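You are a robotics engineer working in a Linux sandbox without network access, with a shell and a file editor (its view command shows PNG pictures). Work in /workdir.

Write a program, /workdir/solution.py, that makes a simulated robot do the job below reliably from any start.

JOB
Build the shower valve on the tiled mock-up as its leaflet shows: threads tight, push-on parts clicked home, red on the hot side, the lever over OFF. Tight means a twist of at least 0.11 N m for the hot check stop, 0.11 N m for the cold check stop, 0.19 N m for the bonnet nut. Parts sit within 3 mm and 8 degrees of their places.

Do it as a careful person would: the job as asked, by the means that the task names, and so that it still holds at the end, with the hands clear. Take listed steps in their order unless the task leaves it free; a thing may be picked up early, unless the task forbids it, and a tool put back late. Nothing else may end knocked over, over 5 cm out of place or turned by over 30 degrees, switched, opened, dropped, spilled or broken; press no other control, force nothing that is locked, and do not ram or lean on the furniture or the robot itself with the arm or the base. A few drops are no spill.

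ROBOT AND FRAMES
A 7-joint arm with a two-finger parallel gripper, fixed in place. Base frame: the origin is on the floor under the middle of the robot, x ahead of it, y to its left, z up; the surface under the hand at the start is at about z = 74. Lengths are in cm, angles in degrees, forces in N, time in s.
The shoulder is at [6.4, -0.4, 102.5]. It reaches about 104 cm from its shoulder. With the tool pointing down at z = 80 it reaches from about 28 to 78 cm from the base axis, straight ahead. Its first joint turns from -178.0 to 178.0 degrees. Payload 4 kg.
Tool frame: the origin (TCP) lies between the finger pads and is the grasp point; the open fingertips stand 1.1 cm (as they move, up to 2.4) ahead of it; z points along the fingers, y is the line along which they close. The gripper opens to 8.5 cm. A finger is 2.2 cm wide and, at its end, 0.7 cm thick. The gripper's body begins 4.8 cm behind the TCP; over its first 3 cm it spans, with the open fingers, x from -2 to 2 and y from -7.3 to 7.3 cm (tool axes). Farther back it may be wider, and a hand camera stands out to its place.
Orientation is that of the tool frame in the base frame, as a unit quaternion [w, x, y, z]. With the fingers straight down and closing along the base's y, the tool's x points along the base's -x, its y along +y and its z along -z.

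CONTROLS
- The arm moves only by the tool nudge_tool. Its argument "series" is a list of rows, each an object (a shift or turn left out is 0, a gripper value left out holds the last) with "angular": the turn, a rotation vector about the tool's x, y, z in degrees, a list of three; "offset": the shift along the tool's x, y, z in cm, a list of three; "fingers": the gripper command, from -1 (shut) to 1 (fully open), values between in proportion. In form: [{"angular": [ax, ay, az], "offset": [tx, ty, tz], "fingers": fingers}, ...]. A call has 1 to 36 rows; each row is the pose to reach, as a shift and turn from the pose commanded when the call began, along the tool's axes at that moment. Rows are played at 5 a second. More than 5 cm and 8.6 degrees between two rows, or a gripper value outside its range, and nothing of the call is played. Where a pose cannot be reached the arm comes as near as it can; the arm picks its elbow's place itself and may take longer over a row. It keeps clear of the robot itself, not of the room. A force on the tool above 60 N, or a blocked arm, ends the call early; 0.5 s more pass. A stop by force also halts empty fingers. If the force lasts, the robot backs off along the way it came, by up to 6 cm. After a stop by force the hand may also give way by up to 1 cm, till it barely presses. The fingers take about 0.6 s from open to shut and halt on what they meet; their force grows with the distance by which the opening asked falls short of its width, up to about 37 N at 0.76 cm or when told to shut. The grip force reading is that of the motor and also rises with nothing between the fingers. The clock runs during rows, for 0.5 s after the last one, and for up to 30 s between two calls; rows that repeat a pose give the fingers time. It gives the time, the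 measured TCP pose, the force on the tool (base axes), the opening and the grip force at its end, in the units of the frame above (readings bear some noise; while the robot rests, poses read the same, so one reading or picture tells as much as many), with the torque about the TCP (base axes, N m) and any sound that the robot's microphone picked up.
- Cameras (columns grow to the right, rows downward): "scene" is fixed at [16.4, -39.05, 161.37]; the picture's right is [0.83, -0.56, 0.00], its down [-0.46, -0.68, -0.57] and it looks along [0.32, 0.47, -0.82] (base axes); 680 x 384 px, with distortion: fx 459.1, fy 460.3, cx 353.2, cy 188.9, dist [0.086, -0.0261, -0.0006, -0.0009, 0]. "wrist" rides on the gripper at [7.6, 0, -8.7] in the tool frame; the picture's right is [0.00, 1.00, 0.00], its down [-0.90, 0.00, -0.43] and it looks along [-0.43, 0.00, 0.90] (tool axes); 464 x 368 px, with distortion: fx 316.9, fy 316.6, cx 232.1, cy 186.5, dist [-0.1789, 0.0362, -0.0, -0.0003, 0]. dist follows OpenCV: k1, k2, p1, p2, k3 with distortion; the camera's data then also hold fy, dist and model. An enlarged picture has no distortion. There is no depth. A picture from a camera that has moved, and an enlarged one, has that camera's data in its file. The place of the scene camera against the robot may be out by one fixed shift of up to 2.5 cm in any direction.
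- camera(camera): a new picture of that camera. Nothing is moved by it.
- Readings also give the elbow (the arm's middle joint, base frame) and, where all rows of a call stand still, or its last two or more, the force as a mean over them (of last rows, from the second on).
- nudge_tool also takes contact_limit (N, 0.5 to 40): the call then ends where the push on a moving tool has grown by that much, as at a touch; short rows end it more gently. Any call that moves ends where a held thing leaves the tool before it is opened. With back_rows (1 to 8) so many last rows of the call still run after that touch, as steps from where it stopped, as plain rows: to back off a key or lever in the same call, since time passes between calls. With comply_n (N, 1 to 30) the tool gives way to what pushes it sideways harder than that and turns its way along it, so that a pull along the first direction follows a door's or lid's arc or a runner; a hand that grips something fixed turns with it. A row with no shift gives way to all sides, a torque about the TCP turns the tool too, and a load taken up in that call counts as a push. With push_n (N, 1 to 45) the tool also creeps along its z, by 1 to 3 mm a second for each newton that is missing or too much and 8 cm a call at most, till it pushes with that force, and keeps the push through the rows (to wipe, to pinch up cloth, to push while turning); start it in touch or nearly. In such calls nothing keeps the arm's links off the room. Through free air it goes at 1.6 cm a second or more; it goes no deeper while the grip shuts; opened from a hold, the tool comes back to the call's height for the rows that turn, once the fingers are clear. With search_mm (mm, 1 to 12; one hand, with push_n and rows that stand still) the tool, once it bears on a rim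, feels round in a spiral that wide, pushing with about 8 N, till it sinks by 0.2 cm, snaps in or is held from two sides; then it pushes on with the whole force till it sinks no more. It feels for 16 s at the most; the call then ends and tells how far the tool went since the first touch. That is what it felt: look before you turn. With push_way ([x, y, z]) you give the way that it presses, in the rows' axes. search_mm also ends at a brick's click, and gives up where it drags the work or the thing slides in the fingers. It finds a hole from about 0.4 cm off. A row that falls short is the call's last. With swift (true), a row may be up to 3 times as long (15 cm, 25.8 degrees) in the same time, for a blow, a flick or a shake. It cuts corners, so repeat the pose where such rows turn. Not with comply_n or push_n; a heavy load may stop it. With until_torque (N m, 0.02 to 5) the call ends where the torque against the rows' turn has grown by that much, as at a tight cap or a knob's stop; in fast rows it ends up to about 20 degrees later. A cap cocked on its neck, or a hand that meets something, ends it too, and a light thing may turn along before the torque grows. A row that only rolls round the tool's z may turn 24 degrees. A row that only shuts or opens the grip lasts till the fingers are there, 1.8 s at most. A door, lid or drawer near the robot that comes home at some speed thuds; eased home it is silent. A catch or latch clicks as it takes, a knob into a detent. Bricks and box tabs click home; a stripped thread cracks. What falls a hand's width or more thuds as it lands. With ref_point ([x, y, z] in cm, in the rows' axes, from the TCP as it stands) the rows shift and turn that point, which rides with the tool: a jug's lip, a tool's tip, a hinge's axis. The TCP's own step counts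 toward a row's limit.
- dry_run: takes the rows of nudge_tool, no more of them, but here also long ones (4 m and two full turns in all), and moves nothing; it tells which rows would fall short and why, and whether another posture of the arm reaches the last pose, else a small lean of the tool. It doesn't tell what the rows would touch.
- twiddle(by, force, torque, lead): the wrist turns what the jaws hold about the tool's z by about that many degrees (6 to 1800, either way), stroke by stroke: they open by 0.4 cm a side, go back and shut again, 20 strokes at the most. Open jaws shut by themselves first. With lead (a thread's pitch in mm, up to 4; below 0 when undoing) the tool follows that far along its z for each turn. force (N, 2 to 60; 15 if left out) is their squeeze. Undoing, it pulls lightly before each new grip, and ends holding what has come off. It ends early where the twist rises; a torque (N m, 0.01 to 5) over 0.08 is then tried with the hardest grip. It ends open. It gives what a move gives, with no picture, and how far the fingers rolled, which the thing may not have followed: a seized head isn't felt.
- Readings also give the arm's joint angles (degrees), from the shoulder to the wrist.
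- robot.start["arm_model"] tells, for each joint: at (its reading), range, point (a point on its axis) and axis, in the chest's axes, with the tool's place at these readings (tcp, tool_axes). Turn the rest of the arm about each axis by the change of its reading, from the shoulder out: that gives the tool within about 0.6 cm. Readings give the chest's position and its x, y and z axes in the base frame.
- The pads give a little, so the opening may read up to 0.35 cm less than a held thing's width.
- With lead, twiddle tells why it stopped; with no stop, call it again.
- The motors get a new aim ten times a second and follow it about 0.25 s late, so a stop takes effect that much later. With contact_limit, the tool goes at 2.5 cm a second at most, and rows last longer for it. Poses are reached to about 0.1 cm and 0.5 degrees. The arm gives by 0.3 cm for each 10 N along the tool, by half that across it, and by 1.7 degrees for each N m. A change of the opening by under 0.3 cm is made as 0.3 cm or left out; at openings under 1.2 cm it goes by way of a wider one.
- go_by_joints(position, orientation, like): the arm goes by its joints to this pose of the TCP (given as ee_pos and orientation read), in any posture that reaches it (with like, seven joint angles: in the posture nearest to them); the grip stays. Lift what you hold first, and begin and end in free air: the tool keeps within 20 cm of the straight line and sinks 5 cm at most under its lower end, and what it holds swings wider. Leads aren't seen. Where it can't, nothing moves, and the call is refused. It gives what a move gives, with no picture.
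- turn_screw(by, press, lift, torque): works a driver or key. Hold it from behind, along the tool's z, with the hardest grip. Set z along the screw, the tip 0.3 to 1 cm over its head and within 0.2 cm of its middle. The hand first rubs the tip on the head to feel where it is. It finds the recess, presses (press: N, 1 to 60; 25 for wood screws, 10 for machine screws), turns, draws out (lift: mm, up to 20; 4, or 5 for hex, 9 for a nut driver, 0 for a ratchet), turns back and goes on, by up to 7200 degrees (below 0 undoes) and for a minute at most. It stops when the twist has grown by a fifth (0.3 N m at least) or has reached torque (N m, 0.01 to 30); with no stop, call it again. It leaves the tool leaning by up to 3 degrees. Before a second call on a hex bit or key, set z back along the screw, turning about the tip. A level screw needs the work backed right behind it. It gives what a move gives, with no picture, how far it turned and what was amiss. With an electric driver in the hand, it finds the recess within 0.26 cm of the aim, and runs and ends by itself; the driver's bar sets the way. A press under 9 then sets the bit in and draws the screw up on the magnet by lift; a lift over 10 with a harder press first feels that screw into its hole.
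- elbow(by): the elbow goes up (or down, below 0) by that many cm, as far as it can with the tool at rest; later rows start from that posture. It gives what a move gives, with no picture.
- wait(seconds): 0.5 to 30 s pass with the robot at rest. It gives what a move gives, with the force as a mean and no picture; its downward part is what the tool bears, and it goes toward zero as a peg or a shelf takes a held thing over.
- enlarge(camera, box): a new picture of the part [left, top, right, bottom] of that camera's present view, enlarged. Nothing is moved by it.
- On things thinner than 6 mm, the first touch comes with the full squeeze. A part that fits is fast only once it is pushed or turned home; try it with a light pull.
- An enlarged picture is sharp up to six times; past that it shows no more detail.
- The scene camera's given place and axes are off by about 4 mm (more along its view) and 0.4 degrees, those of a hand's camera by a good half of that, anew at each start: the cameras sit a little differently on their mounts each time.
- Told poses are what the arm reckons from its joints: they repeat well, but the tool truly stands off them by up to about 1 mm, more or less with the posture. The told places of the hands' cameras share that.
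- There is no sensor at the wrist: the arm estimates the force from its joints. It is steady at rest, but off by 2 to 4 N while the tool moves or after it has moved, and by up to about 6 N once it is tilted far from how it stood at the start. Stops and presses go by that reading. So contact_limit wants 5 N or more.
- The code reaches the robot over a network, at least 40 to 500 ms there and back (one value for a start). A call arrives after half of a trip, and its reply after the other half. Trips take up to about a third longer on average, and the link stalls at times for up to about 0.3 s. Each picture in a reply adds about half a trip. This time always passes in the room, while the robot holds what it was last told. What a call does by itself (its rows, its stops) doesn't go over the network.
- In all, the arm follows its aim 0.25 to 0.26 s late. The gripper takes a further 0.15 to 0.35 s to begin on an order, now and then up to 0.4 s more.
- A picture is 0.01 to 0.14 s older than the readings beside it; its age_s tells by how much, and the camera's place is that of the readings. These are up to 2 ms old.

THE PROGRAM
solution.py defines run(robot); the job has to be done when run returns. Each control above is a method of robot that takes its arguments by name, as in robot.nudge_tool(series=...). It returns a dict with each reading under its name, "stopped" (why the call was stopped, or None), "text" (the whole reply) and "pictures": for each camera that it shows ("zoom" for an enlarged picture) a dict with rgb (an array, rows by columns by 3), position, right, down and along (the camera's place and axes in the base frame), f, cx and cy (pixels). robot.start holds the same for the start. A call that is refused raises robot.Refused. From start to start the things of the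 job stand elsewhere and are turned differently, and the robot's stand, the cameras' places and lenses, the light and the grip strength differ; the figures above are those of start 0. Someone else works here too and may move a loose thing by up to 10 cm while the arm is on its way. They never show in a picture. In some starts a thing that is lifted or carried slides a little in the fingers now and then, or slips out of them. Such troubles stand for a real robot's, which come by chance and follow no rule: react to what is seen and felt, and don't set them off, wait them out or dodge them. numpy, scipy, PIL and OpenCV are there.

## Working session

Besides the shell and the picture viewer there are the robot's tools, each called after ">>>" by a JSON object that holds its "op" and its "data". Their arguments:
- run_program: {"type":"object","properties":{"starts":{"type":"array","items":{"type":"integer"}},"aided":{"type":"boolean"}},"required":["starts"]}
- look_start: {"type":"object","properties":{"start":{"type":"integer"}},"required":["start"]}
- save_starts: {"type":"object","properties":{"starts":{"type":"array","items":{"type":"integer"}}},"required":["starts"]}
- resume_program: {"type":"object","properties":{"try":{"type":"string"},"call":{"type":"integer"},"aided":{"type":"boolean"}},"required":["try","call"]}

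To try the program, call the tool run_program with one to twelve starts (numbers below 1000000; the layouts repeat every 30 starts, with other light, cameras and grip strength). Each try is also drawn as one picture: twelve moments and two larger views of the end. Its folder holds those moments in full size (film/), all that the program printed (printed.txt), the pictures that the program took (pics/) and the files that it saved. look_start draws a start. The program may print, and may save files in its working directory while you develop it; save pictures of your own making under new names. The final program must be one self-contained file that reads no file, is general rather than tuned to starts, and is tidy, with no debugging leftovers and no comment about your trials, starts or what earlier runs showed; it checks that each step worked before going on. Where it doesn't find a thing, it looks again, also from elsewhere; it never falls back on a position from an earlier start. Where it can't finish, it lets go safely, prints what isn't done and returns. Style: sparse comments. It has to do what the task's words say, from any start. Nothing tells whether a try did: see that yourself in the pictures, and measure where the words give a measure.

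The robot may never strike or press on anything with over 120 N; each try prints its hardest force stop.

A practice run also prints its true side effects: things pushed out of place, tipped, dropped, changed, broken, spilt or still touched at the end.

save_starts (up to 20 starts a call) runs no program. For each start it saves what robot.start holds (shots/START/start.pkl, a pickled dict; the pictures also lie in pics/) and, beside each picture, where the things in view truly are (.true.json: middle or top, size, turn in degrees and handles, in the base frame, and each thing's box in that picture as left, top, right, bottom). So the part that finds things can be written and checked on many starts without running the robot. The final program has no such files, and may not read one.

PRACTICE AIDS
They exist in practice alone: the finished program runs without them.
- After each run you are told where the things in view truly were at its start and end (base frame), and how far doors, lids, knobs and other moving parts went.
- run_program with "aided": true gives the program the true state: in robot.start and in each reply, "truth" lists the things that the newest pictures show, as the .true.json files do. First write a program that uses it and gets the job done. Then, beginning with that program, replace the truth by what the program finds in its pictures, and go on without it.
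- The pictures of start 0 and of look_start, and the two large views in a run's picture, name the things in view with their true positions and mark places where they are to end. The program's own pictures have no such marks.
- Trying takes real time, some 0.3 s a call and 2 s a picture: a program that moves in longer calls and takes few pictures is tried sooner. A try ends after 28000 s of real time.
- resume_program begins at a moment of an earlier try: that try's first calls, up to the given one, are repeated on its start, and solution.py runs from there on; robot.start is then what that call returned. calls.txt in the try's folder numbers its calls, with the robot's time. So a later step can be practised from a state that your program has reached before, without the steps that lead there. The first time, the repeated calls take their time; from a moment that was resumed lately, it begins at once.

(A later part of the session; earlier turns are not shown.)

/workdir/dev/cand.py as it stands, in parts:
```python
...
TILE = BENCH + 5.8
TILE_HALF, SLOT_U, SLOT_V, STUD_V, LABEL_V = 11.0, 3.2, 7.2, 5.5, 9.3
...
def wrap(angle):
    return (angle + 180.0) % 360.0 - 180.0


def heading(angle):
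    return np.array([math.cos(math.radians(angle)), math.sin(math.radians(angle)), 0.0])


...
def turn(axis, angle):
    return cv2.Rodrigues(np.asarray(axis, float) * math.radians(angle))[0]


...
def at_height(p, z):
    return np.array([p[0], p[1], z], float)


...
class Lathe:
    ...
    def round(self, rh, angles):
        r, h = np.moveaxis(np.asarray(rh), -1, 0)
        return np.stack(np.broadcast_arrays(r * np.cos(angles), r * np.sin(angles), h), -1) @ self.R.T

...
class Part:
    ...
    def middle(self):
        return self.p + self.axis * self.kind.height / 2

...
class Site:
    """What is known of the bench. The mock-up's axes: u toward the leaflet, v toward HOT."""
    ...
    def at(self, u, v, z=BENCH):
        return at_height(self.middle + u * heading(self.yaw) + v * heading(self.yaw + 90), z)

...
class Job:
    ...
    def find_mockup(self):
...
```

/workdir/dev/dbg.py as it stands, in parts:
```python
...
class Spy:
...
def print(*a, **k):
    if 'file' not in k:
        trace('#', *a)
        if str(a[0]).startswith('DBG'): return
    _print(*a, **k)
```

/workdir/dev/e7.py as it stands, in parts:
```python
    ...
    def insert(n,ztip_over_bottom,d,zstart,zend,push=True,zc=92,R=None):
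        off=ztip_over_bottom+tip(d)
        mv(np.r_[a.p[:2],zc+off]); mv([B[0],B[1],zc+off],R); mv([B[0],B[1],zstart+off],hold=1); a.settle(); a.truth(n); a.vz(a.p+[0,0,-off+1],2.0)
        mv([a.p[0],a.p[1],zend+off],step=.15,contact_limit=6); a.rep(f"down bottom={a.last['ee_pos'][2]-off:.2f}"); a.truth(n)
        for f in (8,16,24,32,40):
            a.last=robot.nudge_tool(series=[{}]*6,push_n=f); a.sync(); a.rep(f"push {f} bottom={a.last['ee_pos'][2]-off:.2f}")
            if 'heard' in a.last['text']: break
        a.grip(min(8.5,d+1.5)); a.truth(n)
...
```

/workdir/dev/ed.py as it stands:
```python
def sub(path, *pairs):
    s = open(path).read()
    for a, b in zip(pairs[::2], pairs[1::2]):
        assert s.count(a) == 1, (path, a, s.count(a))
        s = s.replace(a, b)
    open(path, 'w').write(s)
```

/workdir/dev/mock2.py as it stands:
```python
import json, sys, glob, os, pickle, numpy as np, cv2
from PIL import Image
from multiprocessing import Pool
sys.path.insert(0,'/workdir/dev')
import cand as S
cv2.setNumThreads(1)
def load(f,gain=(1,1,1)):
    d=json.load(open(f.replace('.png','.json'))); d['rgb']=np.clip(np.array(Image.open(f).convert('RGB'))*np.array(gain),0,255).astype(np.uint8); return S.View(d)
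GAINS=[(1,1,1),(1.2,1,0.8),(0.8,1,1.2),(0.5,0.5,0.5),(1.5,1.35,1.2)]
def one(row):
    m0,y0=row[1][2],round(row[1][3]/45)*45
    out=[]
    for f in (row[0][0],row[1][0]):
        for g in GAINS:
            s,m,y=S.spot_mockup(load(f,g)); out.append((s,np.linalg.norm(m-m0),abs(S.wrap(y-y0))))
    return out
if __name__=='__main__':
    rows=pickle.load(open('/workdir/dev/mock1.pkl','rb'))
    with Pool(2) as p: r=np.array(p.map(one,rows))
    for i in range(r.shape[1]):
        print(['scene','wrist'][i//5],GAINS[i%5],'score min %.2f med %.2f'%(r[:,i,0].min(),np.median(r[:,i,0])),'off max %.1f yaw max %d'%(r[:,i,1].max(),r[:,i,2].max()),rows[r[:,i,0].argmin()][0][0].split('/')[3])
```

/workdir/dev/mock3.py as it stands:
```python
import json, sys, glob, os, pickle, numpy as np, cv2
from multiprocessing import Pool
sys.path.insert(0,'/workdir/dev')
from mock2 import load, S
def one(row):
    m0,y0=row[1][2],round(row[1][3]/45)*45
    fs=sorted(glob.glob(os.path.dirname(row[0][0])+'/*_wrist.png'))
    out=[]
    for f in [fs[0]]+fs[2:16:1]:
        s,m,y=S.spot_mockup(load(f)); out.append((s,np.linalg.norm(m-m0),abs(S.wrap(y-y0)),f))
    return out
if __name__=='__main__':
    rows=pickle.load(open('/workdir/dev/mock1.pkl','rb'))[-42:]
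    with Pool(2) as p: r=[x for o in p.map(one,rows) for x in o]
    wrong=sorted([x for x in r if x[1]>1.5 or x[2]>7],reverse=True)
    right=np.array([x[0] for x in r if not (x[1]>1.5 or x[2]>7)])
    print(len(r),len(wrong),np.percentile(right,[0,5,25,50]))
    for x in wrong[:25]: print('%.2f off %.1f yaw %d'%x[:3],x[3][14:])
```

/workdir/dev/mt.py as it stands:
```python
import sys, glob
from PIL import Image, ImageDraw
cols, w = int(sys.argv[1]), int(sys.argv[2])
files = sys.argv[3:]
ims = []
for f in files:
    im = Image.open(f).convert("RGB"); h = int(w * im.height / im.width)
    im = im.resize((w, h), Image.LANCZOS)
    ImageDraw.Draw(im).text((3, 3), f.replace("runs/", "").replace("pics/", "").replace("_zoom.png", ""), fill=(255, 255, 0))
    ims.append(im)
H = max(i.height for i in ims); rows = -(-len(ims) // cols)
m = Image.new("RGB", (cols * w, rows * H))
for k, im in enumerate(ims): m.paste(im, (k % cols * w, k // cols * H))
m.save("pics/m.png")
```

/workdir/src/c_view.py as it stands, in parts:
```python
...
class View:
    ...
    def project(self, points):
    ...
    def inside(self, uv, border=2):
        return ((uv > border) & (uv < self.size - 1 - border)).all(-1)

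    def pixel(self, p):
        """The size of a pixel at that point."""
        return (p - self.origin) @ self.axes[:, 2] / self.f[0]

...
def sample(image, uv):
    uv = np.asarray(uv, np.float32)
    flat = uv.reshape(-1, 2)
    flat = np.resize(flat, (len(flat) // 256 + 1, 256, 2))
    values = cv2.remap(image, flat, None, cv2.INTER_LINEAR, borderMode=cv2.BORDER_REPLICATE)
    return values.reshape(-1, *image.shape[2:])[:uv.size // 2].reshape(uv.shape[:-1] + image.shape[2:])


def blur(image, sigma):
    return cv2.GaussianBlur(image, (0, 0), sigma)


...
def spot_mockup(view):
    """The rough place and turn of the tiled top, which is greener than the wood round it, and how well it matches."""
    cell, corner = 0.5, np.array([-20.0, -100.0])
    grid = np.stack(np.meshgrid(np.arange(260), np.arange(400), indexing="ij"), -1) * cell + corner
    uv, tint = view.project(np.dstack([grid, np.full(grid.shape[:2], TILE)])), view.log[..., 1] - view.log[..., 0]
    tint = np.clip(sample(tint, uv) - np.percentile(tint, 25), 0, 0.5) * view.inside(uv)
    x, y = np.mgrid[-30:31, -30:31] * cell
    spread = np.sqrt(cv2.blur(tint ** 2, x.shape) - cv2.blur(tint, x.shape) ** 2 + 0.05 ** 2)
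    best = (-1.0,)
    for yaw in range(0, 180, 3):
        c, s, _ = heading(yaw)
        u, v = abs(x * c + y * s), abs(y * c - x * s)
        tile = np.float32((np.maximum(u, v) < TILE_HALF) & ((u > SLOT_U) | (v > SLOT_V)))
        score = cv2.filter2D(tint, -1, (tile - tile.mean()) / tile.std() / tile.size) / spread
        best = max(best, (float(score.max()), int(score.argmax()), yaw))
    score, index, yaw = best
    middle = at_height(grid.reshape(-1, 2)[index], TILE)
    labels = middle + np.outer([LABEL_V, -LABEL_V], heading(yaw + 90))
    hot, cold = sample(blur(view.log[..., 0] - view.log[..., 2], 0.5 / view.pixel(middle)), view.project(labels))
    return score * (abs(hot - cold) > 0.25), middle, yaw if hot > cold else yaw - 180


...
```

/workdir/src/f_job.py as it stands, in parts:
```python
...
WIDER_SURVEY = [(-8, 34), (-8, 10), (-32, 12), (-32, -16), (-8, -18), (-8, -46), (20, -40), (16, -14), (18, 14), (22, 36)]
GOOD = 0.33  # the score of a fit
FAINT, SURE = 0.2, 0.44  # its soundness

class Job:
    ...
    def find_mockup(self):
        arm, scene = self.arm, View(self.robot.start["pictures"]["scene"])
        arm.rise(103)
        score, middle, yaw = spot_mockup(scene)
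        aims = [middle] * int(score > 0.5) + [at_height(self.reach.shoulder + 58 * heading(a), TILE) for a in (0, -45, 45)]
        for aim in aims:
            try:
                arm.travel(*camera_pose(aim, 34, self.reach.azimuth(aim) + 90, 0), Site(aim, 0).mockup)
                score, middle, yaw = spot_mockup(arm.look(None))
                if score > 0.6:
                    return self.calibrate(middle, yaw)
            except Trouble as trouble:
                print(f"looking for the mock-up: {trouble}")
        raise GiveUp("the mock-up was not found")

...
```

View /workdir/pics/m.png

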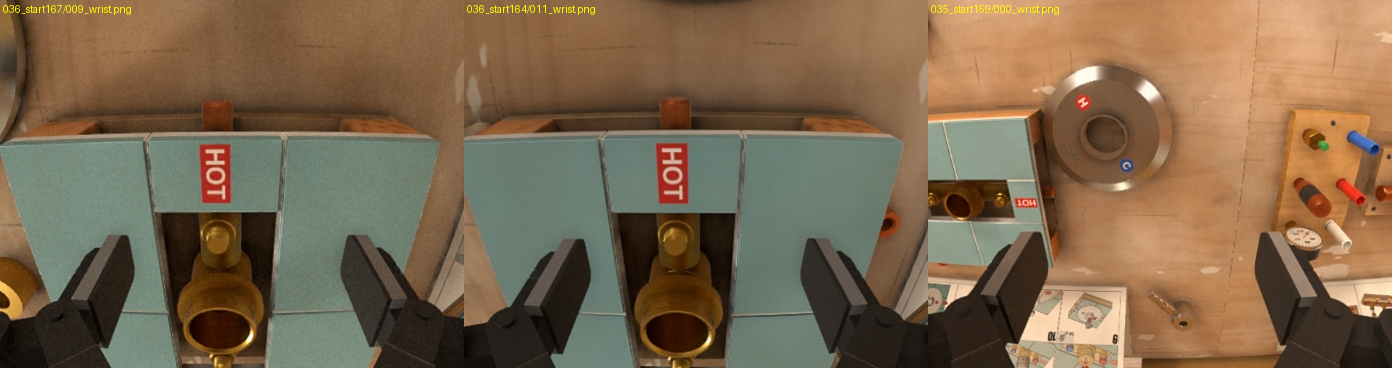

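```bash
cd /workdir && python3 - <<'E'
import sys
sys.path.insert(0,'dev')
from ed import sub
sub('src/c_view.py','''    """The rough place and turn of the tiled top, which is greener than the wood round it, and how well it matches."""
''','''    """The tiled top, greener than the wood round it: how well it matches, its rough place and, given both labels, its turn."""
''')
sub('src/c_view.py','''    labels = middle + np.outer([LABEL_V, -LABEL_V], heading(yaw + 90))
    hot, cold = sample(blur(view.log[..., 0] - view.log[..., 2], 0.5 / view.pixel(middle)), view.project(labels))
    return score * (abs(hot - cold) > 0.25), middle, yaw if hot > cold else yaw - 180
''','''    labels = view.project(middle + np.outer([LABEL_V, -LABEL_V], heading(yaw + 90)))
    if not view.inside(labels).all():
        return score, middle, None
    hot, cold = sample(blur(view.log[..., 0] - view.log[..., 2], 0.5 / view.pixel(middle)), labels)
    return score, middle, None if abs(hot - cold) < 0.25 else yaw if hot > cold else yaw - 180
''')
E
cat src/*.py | grep -v DBG > dev/cand.py
python3 - <<'E'
import re
s=open('/workdir/dev/mock3.py').read()
s=s.replace("abs(S.wrap(y-y0)),f","-1 if y is None else abs(S.wrap(y-y0)),f").replace("for x in wrong[:25]","print('unturned',sum(x[2]<0 for x in r))\n    for x in wrong[:25]")
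open('/workdir/dev/mock3.py','w').write(s)
E
time python3 dev/mock3.py
```

```text
619 59 [0.35285106 0.42060043 0.5029548  0.64710712]
unturned 328
0.60 off 67.2 yaw -1 037_start178/pics/013_wrist.png
0.57 off 14.5 yaw -1 035_start158/pics/000_wrist.png
0.55 off 1.6 yaw -1 035_start152/pics/041_wrist.png
0.54 off 6.0 yaw 180 035_start184/pics/045_wrist.png
0.51 off 6.0 yaw 180 033_start124/pics/045_wrist.png
0.48 off 1.6 yaw -1 036_start164/pics/045_wrist.png
0.46 off 30.0 yaw 0 037_start175/pics/040_wrist.png
0.46 off 1.6 yaw 0 036_start166/pics/000_wrist.png
0.44 off 1.6 yaw -1 033_start120/pics/027_wrist.png
0.43 off 14.9 yaw -1 037_start178/pics/008_wrist.png
0.42 off 2.1 yaw -1 036_start162/pics/028_wrist.png
0.42 off 69.0 yaw 90 035_start154/pics/000_wrist.png
0.42 off 14.6 yaw -1 035_start152/pics/028_wrist.png
0.42 off 5.4 yaw -1 035_start152/pics/026_wrist.png
0.41 off 1.6 yaw -1 036_start165/pics/030_wrist.png
0.41 off 20.9 yaw 54 037_start171/pics/048_wrist.png
0.40 off 20.5 yaw 54 036_start166/pics/045_wrist.png
0.40 off 6.3 yaw -1 033_start121/pics/026_wrist.png
0.40 off 6.2 yaw -1 035_start151/pics/030_wrist.png
0.39 off 15.3 yaw -1 033_start122/pics/031_wrist.png
0.38 off 18.2 yaw 54 036_start167/pics/044_wrist.png
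0.38 off 17.2 yaw -1 036_start165/pics/000_wrist.png
0.38 off 14.6 yaw -1 035_start155/pics/030_wrist.png
0.38 off 43.4 yaw -1 033_start126/pics/033_wrist.png
0.38 off 40.1 yaw 108 037_start179/pics/032_wrist.png
real	1m58.938s
user	3m23.624s
sys	0m6.087s
```

```bash
cd /workdir && python3 - <<'E'
import sys
sys.path.insert(0,'dev')
from ed import sub
sub('src/f_job.py','''        score, middle, yaw = spot_mockup(scene)
        aims = [middle] * int(score > 0.5) + [at_height(self.reach.shoulder + 58 * heading(a), TILE) for a in (0, -45, 45)]
        for aim in aims:
''','''        score, middle, _ = spot_mockup(scene)
        sweep = [at_height(self.reach.shoulder + 58 * heading(azimuth), TILE) for azimuth in range(45, -61, -15)]
        for aim in [middle] * (score > PLAIN) + sweep:
''')
sub('src/f_job.py','''                if score > 0.6:
''','''                if score > PLAIN and yaw is not None:
''')
sub('src/f_job.py','''GOOD = 0.33  # the score of a fit
''','''PLAIN = 0.65  # the score of the mock-up in full view
GOOD = 0.33  # the score of a part's fit
''')
E
cat build.sh; cat dev/corner.py | head -60; cat dev/dbg.py | head -80
```

```text
#!/bin/bash
cd /workdir; cat src/*.py dev/dbg.py "$@" > solution.py

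# practice only: pushes small parts against the mock-up by the pipe and fetches them
def run(robot):
    robot = Spy(robot); job = Job(robot); arm = job.arm
    job.find_mockup(); job.survey(); site = job.site
    rng = np.random.default_rng(int(abs(robot.start["ee_pos"][0] * 1000 + robot.start["ee_pos"][1] * 7919)) + CORNER_SEED)
    for kind in [CAP, RING, SPLINE, COLD_STOP, CAP, RING]:
        try:
            places = [(u, s) for u in rng.uniform(-3, 3, 4) for s in (-1, 1)]
            places = [(u, s) for u, s in places if min(plan_gaps(site.at(u, s * v), np.array([r for p in site.loose.values() if p.kind is not kind for r in p.blocks()])).min() for v in (13, 16, 19)) > 4]
            if not places: print("no room", kind.name); continue
            u, s = places[0]
            job.pick(job.locate(kind, site.middle))
            rest = kind.rests[int(rng.integers(len(kind.rests)))]
            site.free_spots = lambda *a: [site.at(u, s * 16)]
            try: job.set_down(rest if rest[0] < 100 else kind.lying)
            finally: del site.free_spots
            part = job.locate(kind, site.middle); u, v = site.place(part.middle)
            if abs(u) > 4 or not 13 < abs(v) < 18: print("rolled away", kind.name); continue
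            job.open_to(0.3)
            R = min((hand_axes(site.yaw + a) for a in (90, -90)), key=lambda R: -job.reach.room(site.at(u, v, 77), R))
            p = site.at(u, v + s * 3, BENCH + 0.3 + fingertip(0.3))
            job.go(p + 3 * UP, R); arm.line(p, step=1)
            arm.touch(site.at(u, s * (TILE_HALF + 2 * kind.radius + 1.15), p[2]), step=0.3)
            arm.line(arm.p + heading(site.yaw + 90) * s, step=0.5); arm.rise(84)
            site.loose[kind] = part.shifted(site.at(u, s * 12.2, part.middle[2]) - part.middle, np.zeros(3))
        except Trouble as trouble:
            print("setup", kind.name, trouble); job.back_off()
            if arm.load is not None: job.set_down(UPRIGHT)
            continue
        print("DBG == fetch", kind.name, arm.reply["time_s"]); notes = []
        for n in range(8):
            try:
                part = job.locate(kind, site.middle)
                notes.append("at %.1f %.1f tip %.0f" % (*site.place(part.middle), math.degrees(math.acos(np.clip(part.axis[2], -1, 1)))))
                job.set_down(job.pick(part) or UPRIGHT); notes.append("GOT"); break
            except Trouble as trouble:
                notes.append(str(trouble)[:26]); job.back_off()
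                if arm.load is not None: job.set_down(UPRIGHT)
            except GiveUp as e:
                notes.append("LOST"); break
        print(kind.name, "|".join(notes))
        if notes[-1] != "GOT": break
CORNER_SEED = 1


import pickle, time
LOG = {"views": [], "calls": []}
def trace(*a):
    with open('trace.txt', 'a') as f: print(*a, file=f)
def log_call(arm, name, arguments):
    r = arm.reply
    ex = [l[:260] for l in r['text'].split('\n') if not l.startswith(('time_s','ee_pos','orientation','contact_force','torque','gripper_w','grip_force','joint','elbow','chest','mean force'))]
    a = {k: v for k, v in arguments.items() if k not in ('series', 'position', 'orientation', 'like', 'push_way')}
    trace(' ', r['time_s'], name[:5], len(arguments.get('series', [])), a or '', r['ee_pos'], np.round(hand_angles(arm.measured()[1]), 1).tolist(), 'F', r['contact_force'], 'w', r['gripper_width'], 'j', np.round(r['joint angles']).astype(int).tolist(), ex or '')
TAG = [None]
LAST = {}
def log_view(arm, view, picture):
    held = arm.load and (arm.load.kind.name, arm.load.p, arm.load.R)
    rec = dict(picture={k: v for k, v in picture.items() if k != 'rgb'}, png=cv2.imencode('.png', picture['rgb'])[1], reading=view.reading, opening=view.opening, shift=arm.shift, error=arm.error, tag=TAG[0], truth=LAST.get('truth'), t=arm.reply['time_s'], held=held, tile=view.site and view.site.tile, built=view.site and {k.name: (b.p, b.R) for k, b in view.site.built.items()}, loose=view.site and {k.name: (b.p, b.R) for k, b in view.site.loose.items()})
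    with open('views.pkl', 'ab') as f: pickle.dump(rec, f)
    LOG['views'].append(0)
    trace('  view', len(LOG['views']) - 1, TAG[0])
def true_of(kind):
    for t in LAST.get('all', {}).values():
        if t['name'].endswith(kind.name): return t
def log_part(what, kind, part, found=()):
    t = true_of(kind); s = ''
    if part:
        with open('fits.pkl', 'ab') as f: pickle.dump((len(LOG['views']) - 1, what, kind.name, part.p, part.R, part.score), f)
        s = f"{part.score:.2f}/{part.evidence:.1f} at {part.middle.round(2)} tip {math.degrees(math.acos(np.clip(part.axis[2], -1, 1))):.0f} yaw {bearing(part.R[:, 0] if kind.keyed else part.axis):.0f}"
        s += ' others ' + str(sorted({(round(f.evidence), round(f.score, 2), round(float(f.axis[2])), round(bearing(f.axis) / 30) * 30 * (abs(f.axis[2]) < .5).item()) for f in found}, reverse=True)[1:5]).replace(' ', '') if found else ''
    trace('*', what, kind.name, s, '| true', t and (t['centre'], t['yaw'], t['tilt']))
def log_held(held, view, *fits):
    for f in fits:
        with open('fits.pkl', 'ab') as g: pickle.dump((len(LOG['views']) - 1, 'held', f.kind.name, f.p, f.R, f.score), g)
    t = true_of(held.kind)
    trace('* held', held.kind.name, *[f"{f.score:.2f}/{f.evidence:.1f} d {(f.middle - held.middle).round(2)} w {rotvec(f.R @ held.R.T).round(1)}" for f in fits], 'at', fits[0].out_of(*view.tool).middle.round(2), '| true', t and (t['centre'], t['yaw'], t['tilt']))
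class Spy:
    def __init__(s, robot): s._r = robot; s.start = robot.start; s.Refused = robot.Refused; s._note(robot.start)
    def _note(s, r):
        LAST['truth'] = r.get('truth')
        for t in r.get('truth') or []: LAST.setdefault('all', {})[t['name']] = t
    def __getattr__(s, n):
        f = getattr(s._r, n)
        def g(**k):
            r = f(**k)
            if r.get('pictures'): s._note(r)
            return r
        return g
_print = print
def print(*a, **k):
    if 'file' not in k:
        trace('#', *a)
        if str(a[0]).startswith('DBG'): return
    _print(*a, **k)
```

>>> {"op": "save_starts", "data": {"starts": [200,201,202,203,204,205,206,207,208,209,210,211,212,213,214,215,216,217,218,219]}}

```text
shots/200: start.pkl, pics/000_scene.true.json, pics/000_wrist.true.json
shots/201: start.pkl, pics/000_scene.true.json, pics/000_wrist.true.json
shots/202: start.pkl, pics/000_scene.true.json, pics/000_wrist.true.json
shots/203: start.pkl, pics/000_scene.true.json, pics/000_wrist.true.json
shots/204: start.pkl, pics/000_scene.true.json, pics/000_wrist.true.json
shots/205: start.pkl, pics/000_scene.true.json, pics/000_wrist.true.json
shots/206: start.pkl, pics/000_scene.true.json, pics/000_wrist.true.json
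shots/207: start.pkl, pics/000_scene.true.json, pics/000_wrist.true.json
shots/208: start.pkl, pics/000_scene.true.json, pics/000_wrist.true.json
shots/209: start.pkl, pics/000_scene.true.json, pics/000_wrist.true.json
shots/210: start.pkl, pics/000_scene.true.json, pics/000_wrist.true.json
shots/211: start.pkl, pics/000_scene.true.json, pics/000_wrist.true.json
shots/212: start.pkl, pics/000_scene.true.json, pics/000_wrist.true.json
shots/213: start.pkl, pics/000_scene.true.json, pics/000_wrist.true.json
shots/214: start.pkl, pics/000_scene.true.json, pics/000_wrist.true.json
shots/215: start.pkl, pics/000_scene.true.json, pics/000_wrist.true.json
shots/216: start.pkl, pics/000_scene.true.json, pics/000_wrist.true.json
shots/217: start.pkl, pics/000_scene.true.json, pics/000_wrist.true.json
shots/218: start.pkl, pics/000_scene.true.json, pics/000_wrist.true.json
shots/219: start.pkl, pics/000_scene.true.json, pics/000_wrist.true.json
```

>>> {"op": "save_starts", "data": {"starts": [220,221,222,223,224,225,226,227,228,229,230,231,232,233,234,235,236,237,238,239]}}

```text
shots/220: start.pkl, pics/000_scene.true.json, pics/000_wrist.true.json
shots/221: start.pkl, pics/000_scene.true.json, pics/000_wrist.true.json
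shots/222: start.pkl, pics/000_scene.true.json, pics/000_wrist.true.json
shots/223: start.pkl, pics/000_scene.true.json, pics/000_wrist.true.json
shots/224: start.pkl, pics/000_scene.true.json, pics/000_wrist.true.json
shots/225: start.pkl, pics/000_scene.true.json, pics/000_wrist.true.json
shots/226: start.pkl, pics/000_scene.true.json, pics/000_wrist.true.json
shots/227: start.pkl, pics/000_scene.true.json, pics/000_wrist.true.json
shots/228: start.pkl, pics/000_scene.true.json, pics/000_wrist.true.json
shots/229: start.pkl, pics/000_scene.true.json, pics/000_wrist.true.json
shots/230: start.pkl, pics/000_scene.true.json, pics/000_wrist.true.json
shots/231: start.pkl, pics/000_scene.true.json, pics/000_wrist.true.json
shots/232: start.pkl, pics/000_scene.true.json, pics/000_wrist.true.json
shots/233: start.pkl, pics/000_scene.true.json, pics/000_wrist.true.json
shots/234: start.pkl, pics/000_scene.true.json, pics/000_wrist.true.json
shots/235: start.pkl, pics/000_scene.true.json, pics/000_wrist.true.json
shots/236: start.pkl, pics/000_scene.true.json, pics/000_wrist.true.json
shots/237: start.pkl, pics/000_scene.true.json, pics/000_wrist.true.json
shots/238: start.pkl, pics/000_scene.true.json, pics/000_wrist.true.json
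shots/239: start.pkl, pics/000_scene.true.json, pics/000_wrist.true.json
```

>>> {"op": "save_starts", "data": {"starts": [240,241,242,243,244,245,246,247,248,249,250,251,252,253,254,255,256,257,258,259]}}

```text
shots/240: start.pkl, pics/000_scene.true.json, pics/000_wrist.true.json
shots/241: start.pkl, pics/000_scene.true.json, pics/000_wrist.true.json
shots/242: start.pkl, pics/000_scene.true.json, pics/000_wrist.true.json
shots/243: start.pkl, pics/000_scene.true.json, pics/000_wrist.true.json
shots/244: start.pkl, pics/000_scene.true.json, pics/000_wrist.true.json
shots/245: start.pkl, pics/000_scene.true.json, pics/000_wrist.true.json
shots/246: start.pkl, pics/000_scene.true.json, pics/000_wrist.true.json
shots/247: start.pkl, pics/000_scene.true.json, pics/000_wrist.true.json
shots/248: start.pkl, pics/000_scene.true.json, pics/000_wrist.true.json
shots/249: start.pkl, pics/000_scene.true.json, pics/000_wrist.true.json
shots/250: start.pkl, pics/000_scene.true.json, pics/000_wrist.true.json
shots/251: start.pkl, pics/000_scene.true.json, pics/000_wrist.true.json
shots/252: start.pkl, pics/000_scene.true.json, pics/000_wrist.true.json
shots/253: start.pkl, pics/000_scene.true.json, pics/000_wrist.true.json
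shots/254: start.pkl, pics/000_scene.true.json, pics/000_wrist.true.json
shots/255: start.pkl, pics/000_scene.true.json, pics/000_wrist.true.json
shots/256: start.pkl, pics/000_scene.true.json, pics/000_wrist.true.json
shots/257: start.pkl, pics/000_scene.true.json, pics/000_wrist.true.json
shots/258: start.pkl, pics/000_scene.true.json, pics/000_wrist.true.json
shots/259: start.pkl, pics/000_scene.true.json, pics/000_wrist.true.json
```

>>> {"op": "save_starts", "data": {"starts": [260,261,262,263,264,265,266,267,268,269,270,271,272,273,274,275,276,277,278,279]}}

```text
shots/260: start.pkl, pics/000_scene.true.json, pics/000_wrist.true.json
shots/261: start.pkl, pics/000_scene.true.json, pics/000_wrist.true.json
shots/262: start.pkl, pics/000_scene.true.json, pics/000_wrist.true.json
shots/263: start.pkl, pics/000_scene.true.json, pics/000_wrist.true.json
shots/264: start.pkl, pics/000_scene.true.json, pics/000_wrist.true.json
shots/265: start.pkl, pics/000_scene.true.json, pics/000_wrist.true.json
shots/266: start.pkl, pics/000_scene.true.json, pics/000_wrist.true.json
shots/267: start.pkl, pics/000_scene.true.json, pics/000_wrist.true.json
shots/268: start.pkl, pics/000_scene.true.json, pics/000_wrist.true.json
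shots/269: start.pkl, pics/000_scene.true.json, pics/000_wrist.true.json
shots/270: start.pkl, pics/000_scene.true.json, pics/000_wrist.true.json
shots/271: start.pkl, pics/000_scene.true.json, pics/000_wrist.true.json
shots/272: start.pkl, pics/000_scene.true.json, pics/000_wrist.true.json
shots/273: start.pkl, pics/000_scene.true.json, pics/000_wrist.true.json
shots/274: start.pkl, pics/000_scene.true.json, pics/000_wrist.true.json
shots/275: start.pkl, pics/000_scene.true.json, pics/000_wrist.true.json
shots/276: start.pkl, pics/000_scene.true.json, pics/000_wrist.true.json
shots/277: start.pkl, pics/000_scene.true.json, pics/000_wrist.true.json
shots/278: start.pkl, pics/000_scene.true.json, pics/000_wrist.true.json
shots/279: start.pkl, pics/000_scene.true.json, pics/000_wrist.true.json
```

>>> {"op": "save_starts", "data": {"starts": [280,281,282,283,284,285,286,287,288,289,290,291,292,293,294,295,296,297,298,299]}}

```text
shots/280: start.pkl, pics/000_scene.true.json, pics/000_wrist.true.json
shots/281: start.pkl, pics/000_scene.true.json, pics/000_wrist.true.json
shots/282: start.pkl, pics/000_scene.true.json, pics/000_wrist.true.json
shots/283: start.pkl, pics/000_scene.true.json, pics/000_wrist.true.json
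shots/284: start.pkl, pics/000_scene.true.json, pics/000_wrist.true.json
shots/285: start.pkl, pics/000_scene.true.json, pics/000_wrist.true.json
shots/286: start.pkl, pics/000_scene.true.json, pics/000_wrist.true.json
shots/287: start.pkl, pics/000_scene.true.json, pics/000_wrist.true.json
shots/288: start.pkl, pics/000_scene.true.json, pics/000_wrist.true.json
shots/289: start.pkl, pics/000_scene.true.json, pics/000_wrist.true.json
shots/290: start.pkl, pics/000_scene.true.json, pics/000_wrist.true.json
shots/291: start.pkl, pics/000_scene.true.json, pics/000_wrist.true.json
shots/292: start.pkl, pics/000_scene.true.json, pics/000_wrist.true.json
shots/293: start.pkl, pics/000_scene.true.json, pics/000_wrist.true.json
shots/294: start.pkl, pics/000_scene.true.json, pics/000_wrist.true.json
shots/295: start.pkl, pics/000_scene.true.json, pics/000_wrist.true.json
shots/296: start.pkl, pics/000_scene.true.json, pics/000_wrist.true.json
shots/297: start.pkl, pics/000_scene.true.json, pics/000_wrist.true.json
shots/298: start.pkl, pics/000_scene.true.json, pics/000_wrist.true.json
shots/299: start.pkl, pics/000_scene.true.json, pics/000_wrist.true.json
```

>>> {"op": "save_starts", "data": {"starts": [300,301,302,303,304,305,306,307,308,309,310,311,312,313,314,315,316,317,318,319]}}

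```text
shots/300: start.pkl, pics/000_scene.true.json, pics/000_wrist.true.json
shots/301: start.pkl, pics/000_scene.true.json, pics/000_wrist.true.json
shots/302: start.pkl, pics/000_scene.true.json, pics/000_wrist.true.json
shots/303: start.pkl, pics/000_scene.true.json, pics/000_wrist.true.json
shots/304: start.pkl, pics/000_scene.true.json, pics/000_wrist.true.json
shots/305: start.pkl, pics/000_scene.true.json, pics/000_wrist.true.json
shots/306: start.pkl, pics/000_scene.true.json, pics/000_wrist.true.json
shots/307: start.pkl, pics/000_scene.true.json, pics/000_wrist.true.json
shots/308: start.pkl, pics/000_scene.true.json, pics/000_wrist.true.json
shots/309: start.pkl, pics/000_scene.true.json, pics/000_wrist.true.json
shots/310: start.pkl, pics/000_scene.true.json, pics/000_wrist.true.json
shots/311: start.pkl, pics/000_scene.true.json, pics/000_wrist.true.json
shots/312: start.pkl, pics/000_scene.true.json, pics/000_wrist.true.json
shots/313: start.pkl, pics/000_scene.true.json, pics/000_wrist.true.json
shots/314: start.pkl, pics/000_scene.true.json, pics/000_wrist.true.json
shots/315: start.pkl, pics/000_scene.true.json, pics/000_wrist.true.json
shots/316: start.pkl, pics/000_scene.true.json, pics/000_wrist.true.json
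shots/317: start.pkl, pics/000_scene.true.json, pics/000_wrist.true.json
shots/318: start.pkl, pics/000_scene.true.json, pics/000_wrist.true.json
shots/319: start.pkl, pics/000_scene.true.json, pics/000_wrist.true.json
```

>>> {"op": "save_starts", "data": {"starts": [320,321,322,323,324,325,326,327,328,329,330,331,332,333,334,335,336,337,338,339]}}

```text
shots/320: start.pkl, pics/000_scene.true.json, pics/000_wrist.true.json
shots/321: start.pkl, pics/000_scene.true.json, pics/000_wrist.true.json
shots/322: start.pkl, pics/000_scene.true.json, pics/000_wrist.true.json
shots/323: start.pkl, pics/000_scene.true.json, pics/000_wrist.true.json
shots/324: start.pkl, pics/000_scene.true.json, pics/000_wrist.true.json
shots/325: start.pkl, pics/000_scene.true.json, pics/000_wrist.true.json
shots/326: start.pkl, pics/000_scene.true.json, pics/000_wrist.true.json
shots/327: start.pkl, pics/000_scene.true.json, pics/000_wrist.true.json
shots/328: start.pkl, pics/000_scene.true.json, pics/000_wrist.true.json
shots/329: start.pkl, pics/000_scene.true.json, pics/000_wrist.true.json
shots/330: start.pkl, pics/000_scene.true.json, pics/000_wrist.true.json
shots/331: start.pkl, pics/000_scene.true.json, pics/000_wrist.true.json
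shots/332: start.pkl, pics/000_scene.true.json, pics/000_wrist.true.json
shots/333: start.pkl, pics/000_scene.true.json, pics/000_wrist.true.json
shots/334: start.pkl, pics/000_scene.true.json, pics/000_wrist.true.json
shots/335: start.pkl, pics/000_scene.true.json, pics/000_wrist.true.json
shots/336: start.pkl, pics/000_scene.true.json, pics/000_wrist.true.json
shots/337: start.pkl, pics/000_scene.true.json, pics/000_wrist.true.json
shots/338: start.pkl, pics/000_scene.true.json, pics/000_wrist.true.json
shots/339: start.pkl, pics/000_scene.true.json, pics/000_wrist.true.json
```

>>> {"op": "save_starts", "data": {"starts": [340,341,342,343,344,345,346,347,348,349,350,351,352,353,354,355,356,357,358,359]}}

```text
shots/340: start.pkl, pics/000_scene.true.json, pics/000_wrist.true.json
shots/341: start.pkl, pics/000_scene.true.json, pics/000_wrist.true.json
shots/342: start.pkl, pics/000_scene.true.json, pics/000_wrist.true.json
shots/343: start.pkl, pics/000_scene.true.json, pics/000_wrist.true.json
shots/344: start.pkl, pics/000_scene.true.json, pics/000_wrist.true.json
shots/345: start.pkl, pics/000_scene.true.json, pics/000_wrist.true.json
shots/346: start.pkl, pics/000_scene.true.json, pics/000_wrist.true.json
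shots/347: start.pkl, pics/000_scene.true.json, pics/000_wrist.true.json
shots/348: start.pkl, pics/000_scene.true.json, pics/000_wrist.true.json
shots/349: start.pkl, pics/000_scene.true.json, pics/000_wrist.true.json
shots/350: start.pkl, pics/000_scene.true.json, pics/000_wrist.true.json
shots/351: start.pkl, pics/000_scene.true.json, pics/000_wrist.true.json
shots/352: start.pkl, pics/000_scene.true.json, pics/000_wrist.true.json
shots/353: start.pkl, pics/000_scene.true.json, pics/000_wrist.true.json
shots/354: start.pkl, pics/000_scene.true.json, pics/000_wrist.true.json
shots/355: start.pkl, pics/000_scene.true.json, pics/000_wrist.true.json
shots/356: start.pkl, pics/000_scene.true.json, pics/000_wrist.true.json
shots/357: start.pkl, pics/000_scene.true.json, pics/000_wrist.true.json
shots/358: start.pkl, pics/000_scene.true.json, pics/000_wrist.true.json
shots/359: start.pkl, pics/000_scene.true.json, pics/000_wrist.true.json
```

```bash
cd /workdir && cat src/*.py | grep -v DBG > dev/cand.py && cat > dev/mock4.py <<'E'
import sys, glob, os, pickle, numpy as np, cv2
from multiprocessing import Pool
sys.path.insert(0,'/workdir/dev')
from mock2 import load, S
rows=pickle.load(open('/workdir/dev/mock1.pkl','rb'))
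TRUE={int(r[0][0].split('start')[1].split('/')[0])%30:(r[1][2],round(r[1][3]/45)*45) for r in rows}
def one(a):
    n,d=a
    m0,y0=TRUE[n%30]
    v=load(d+'/pics/000_scene.png'); s,m,y=S.spot_mockup(v); site=S.Site(m,y0)
    pts=np.array([site.at(u,w,S.TILE) for u in (-8.5,-5,5,8.5) for w in (-8,-5,-2,2,5,8)])
    t=S.sample(S.blur(v.log,1),v.project(pts))
    u,w=np.meshgrid(np.arange(-26,8,1.),np.arange(-36,32,1.)); P=site.at(0,0)+u[...,None]*S.heading(y0)+w[...,None]*S.heading(y0+90)
    uv=v.project(P); ok=v.inside(uv)&(np.maximum(abs(u),abs(w))>14)
    b=S.sample(S.blur(v.log,2),uv)[ok]
    w_=load(d+'/pics/000_wrist.png'); g=w_.rgb[...,1]
    finger=w_.rgb[325:365,5:45].reshape(-1,3); fl=np.log(np.median(finger,0)+3)
    hf=g-S.blur(g,1.0); grain=np.median(abs(hf))/np.median(g)*100
    e1=np.hypot(*np.gradient(S.blur(g,0.6)))[230:,:140]; e2=np.hypot(*np.gradient(S.blur(g,2)))[230:,:140]
    sharp=np.percentile(e1,99)/np.percentile(e2,99)
    tm=np.median(t,0); wm=np.median(w_.log,(0,1))
    return dict(n=n,score=s,off=np.linalg.norm(m-m0),yaw=-1 if y is None else abs(S.wrap(y-y0)),tile_gr=tm[1]-tm[0],tile_spread=np.ptp(t[:,1]),bench_spread=np.ptp(np.percentile(b[:,1],[10,95])),
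                finger_rb=fl[0]-fl[2],wrist_rb=wm[0]-wm[2],bright=np.median(g),clip=(w_.rgb[...,0]>250).mean(),grain=grain,sharp=sharp)
if __name__=='__main__':
    jobs=[(n,f'/workdir/shots/{n}') for n in range(200,360)]+[(int(r[0][0].split('start')[1].split('/')[0]),os.path.dirname(os.path.dirname(r[0][0]))) for r in rows]
    with Pool(2) as p: r=p.map(one,jobs)
    pickle.dump(r,open('/workdir/dev/mock4.pkl','wb'))
    new,old=r[:160],r[160:]
    for k in list(r[0])[1:]:
        s=sorted(new,key=lambda x:x[k]); o=[x[k] for x in old]
        print('%-12s tried %.2f..%.2f | low'%(k,min(o),max(o)),' '.join('%d:%.2f'%(x['n'],x[k]) for x in s[:4]),'| high',' '.join('%d:%.2f'%(x['n'],x[k]) for x in s[::-1][:4]))
E
python3 dev/mock4.py
```

```text
score        tried 0.72..0.90 | low 338:0.73 225:0.74 208:0.79 285:0.80 | high 273:0.90 218:0.90 261:0.89 243:0.89
off          tried 0.00..3.64 | low 204:0.00 238:0.00 277:0.00 307:0.00 | high 208:4.61 348:4.12 355:4.03 358:3.81
yaw          tried 0.00..3.00 | low 202:0.00 203:0.00 208:0.00 213:0.00 | high 359:3.00 357:3.00 356:3.00 355:3.00
tile_gr      tried 0.06..0.25 | low 203:0.08 297:0.08 323:0.08 302:0.09 | high 353:0.26 346:0.25 240:0.22 273:0.22
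tile_spread  tried 0.04..1.55 | low 327:0.04 334:0.04 280:0.04 286:0.04 | high 225:1.57 338:1.39 206:1.33 236:0.31
bench_spread tried 0.29..1.27 | low 343:0.27 241:0.30 233:0.30 222:0.30 | high 225:0.91 318:0.84 317:0.78 282:0.67
finger_rb    tried -0.02..0.59 | low 225:-0.05 341:-0.03 238:0.03 285:0.04 | high 350:0.58 306:0.57 325:0.51 236:0.49
wrist_rb     tried 0.28..0.71 | low 238:0.28 225:0.30 250:0.31 318:0.34 | high 350:0.67 226:0.61 337:0.61 264:0.61
bright       tried 85.00..170.00 | low 335:73.00 304:86.00 245:94.00 347:99.00 | high 261:196.00 292:174.00 253:170.00 204:169.00
clip         tried 0.00..0.13 | low 203:0.00 205:0.00 206:0.00 208:0.00 | high 261:0.17 231:0.13 339:0.11 204:0.10
grain        tried 0.37..1.38 | low 306:0.37 327:0.37 264:0.38 202:0.39 | high 347:1.52 268:1.33 319:1.33 328:1.30
sharp        tried 1.63..2.45 | low 349:1.64 298:1.65 233:1.65 272:1.67 | high 259:2.56 254:2.54 345:2.52 220:2.49
```

```bash
cd /workdir && python3 dev/mt.py 4 380 $(for n in 225 338 206 318 317 350 261 335 304 347 349 238; do echo shots/$n/pics/000_wrist.png; done) && cp pics/m.png pics/m2.png && python3 dev/mt.py 3 500 $(for n in 225 338 206 318 317 208; do echo shots/$n/pics/000_scene.png; done)
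```

```text
(no output)
```

View /workdir/pics/m2.png

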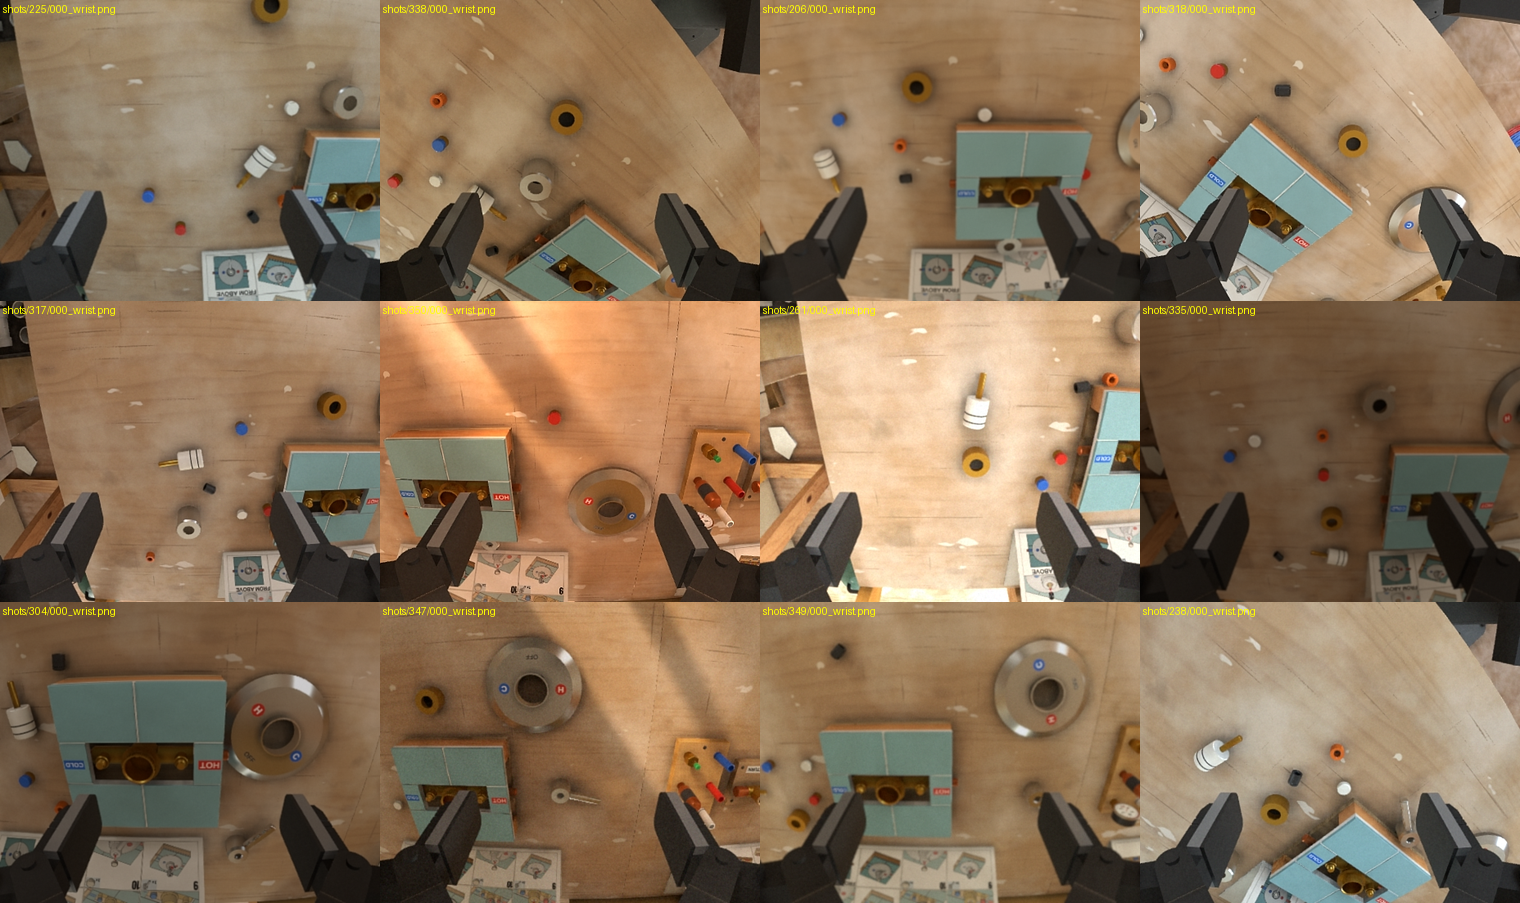

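View /workdir/pics/m.png

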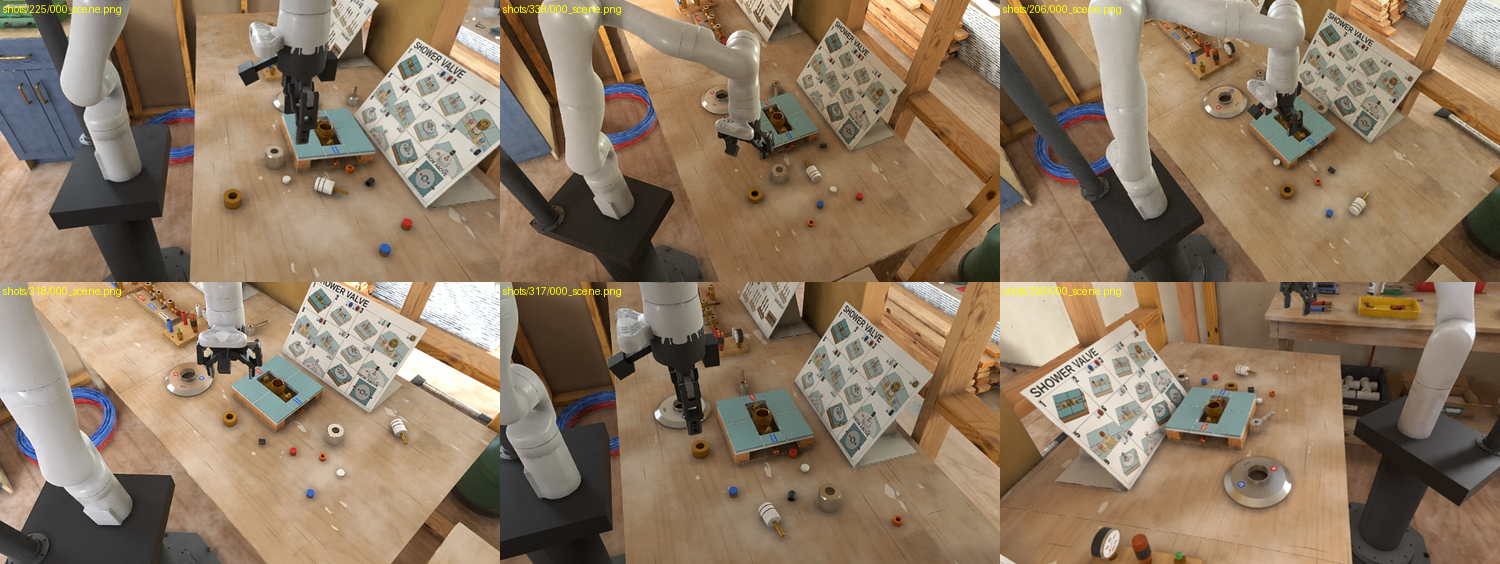

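```bash
cd /workdir && cat > dev/sweep.py <<'E'

# practice only: finds the mock-up without the scene camera
_spot = spot_mockup
def spot_mockup(view):
    s, m, y = _spot(view)
    print("spot %.2f" % s, m[:2], y)
    return (0 if view.size[0] > 600 else s), m, y
def run(robot):
    job = Job(Spy(robot))
    job.find_mockup()
    print("found", job.site.middle.round(2), round(job.site.yaw, 2))
E
./build.sh dev/sweep.py
```

```text
(no output)
```

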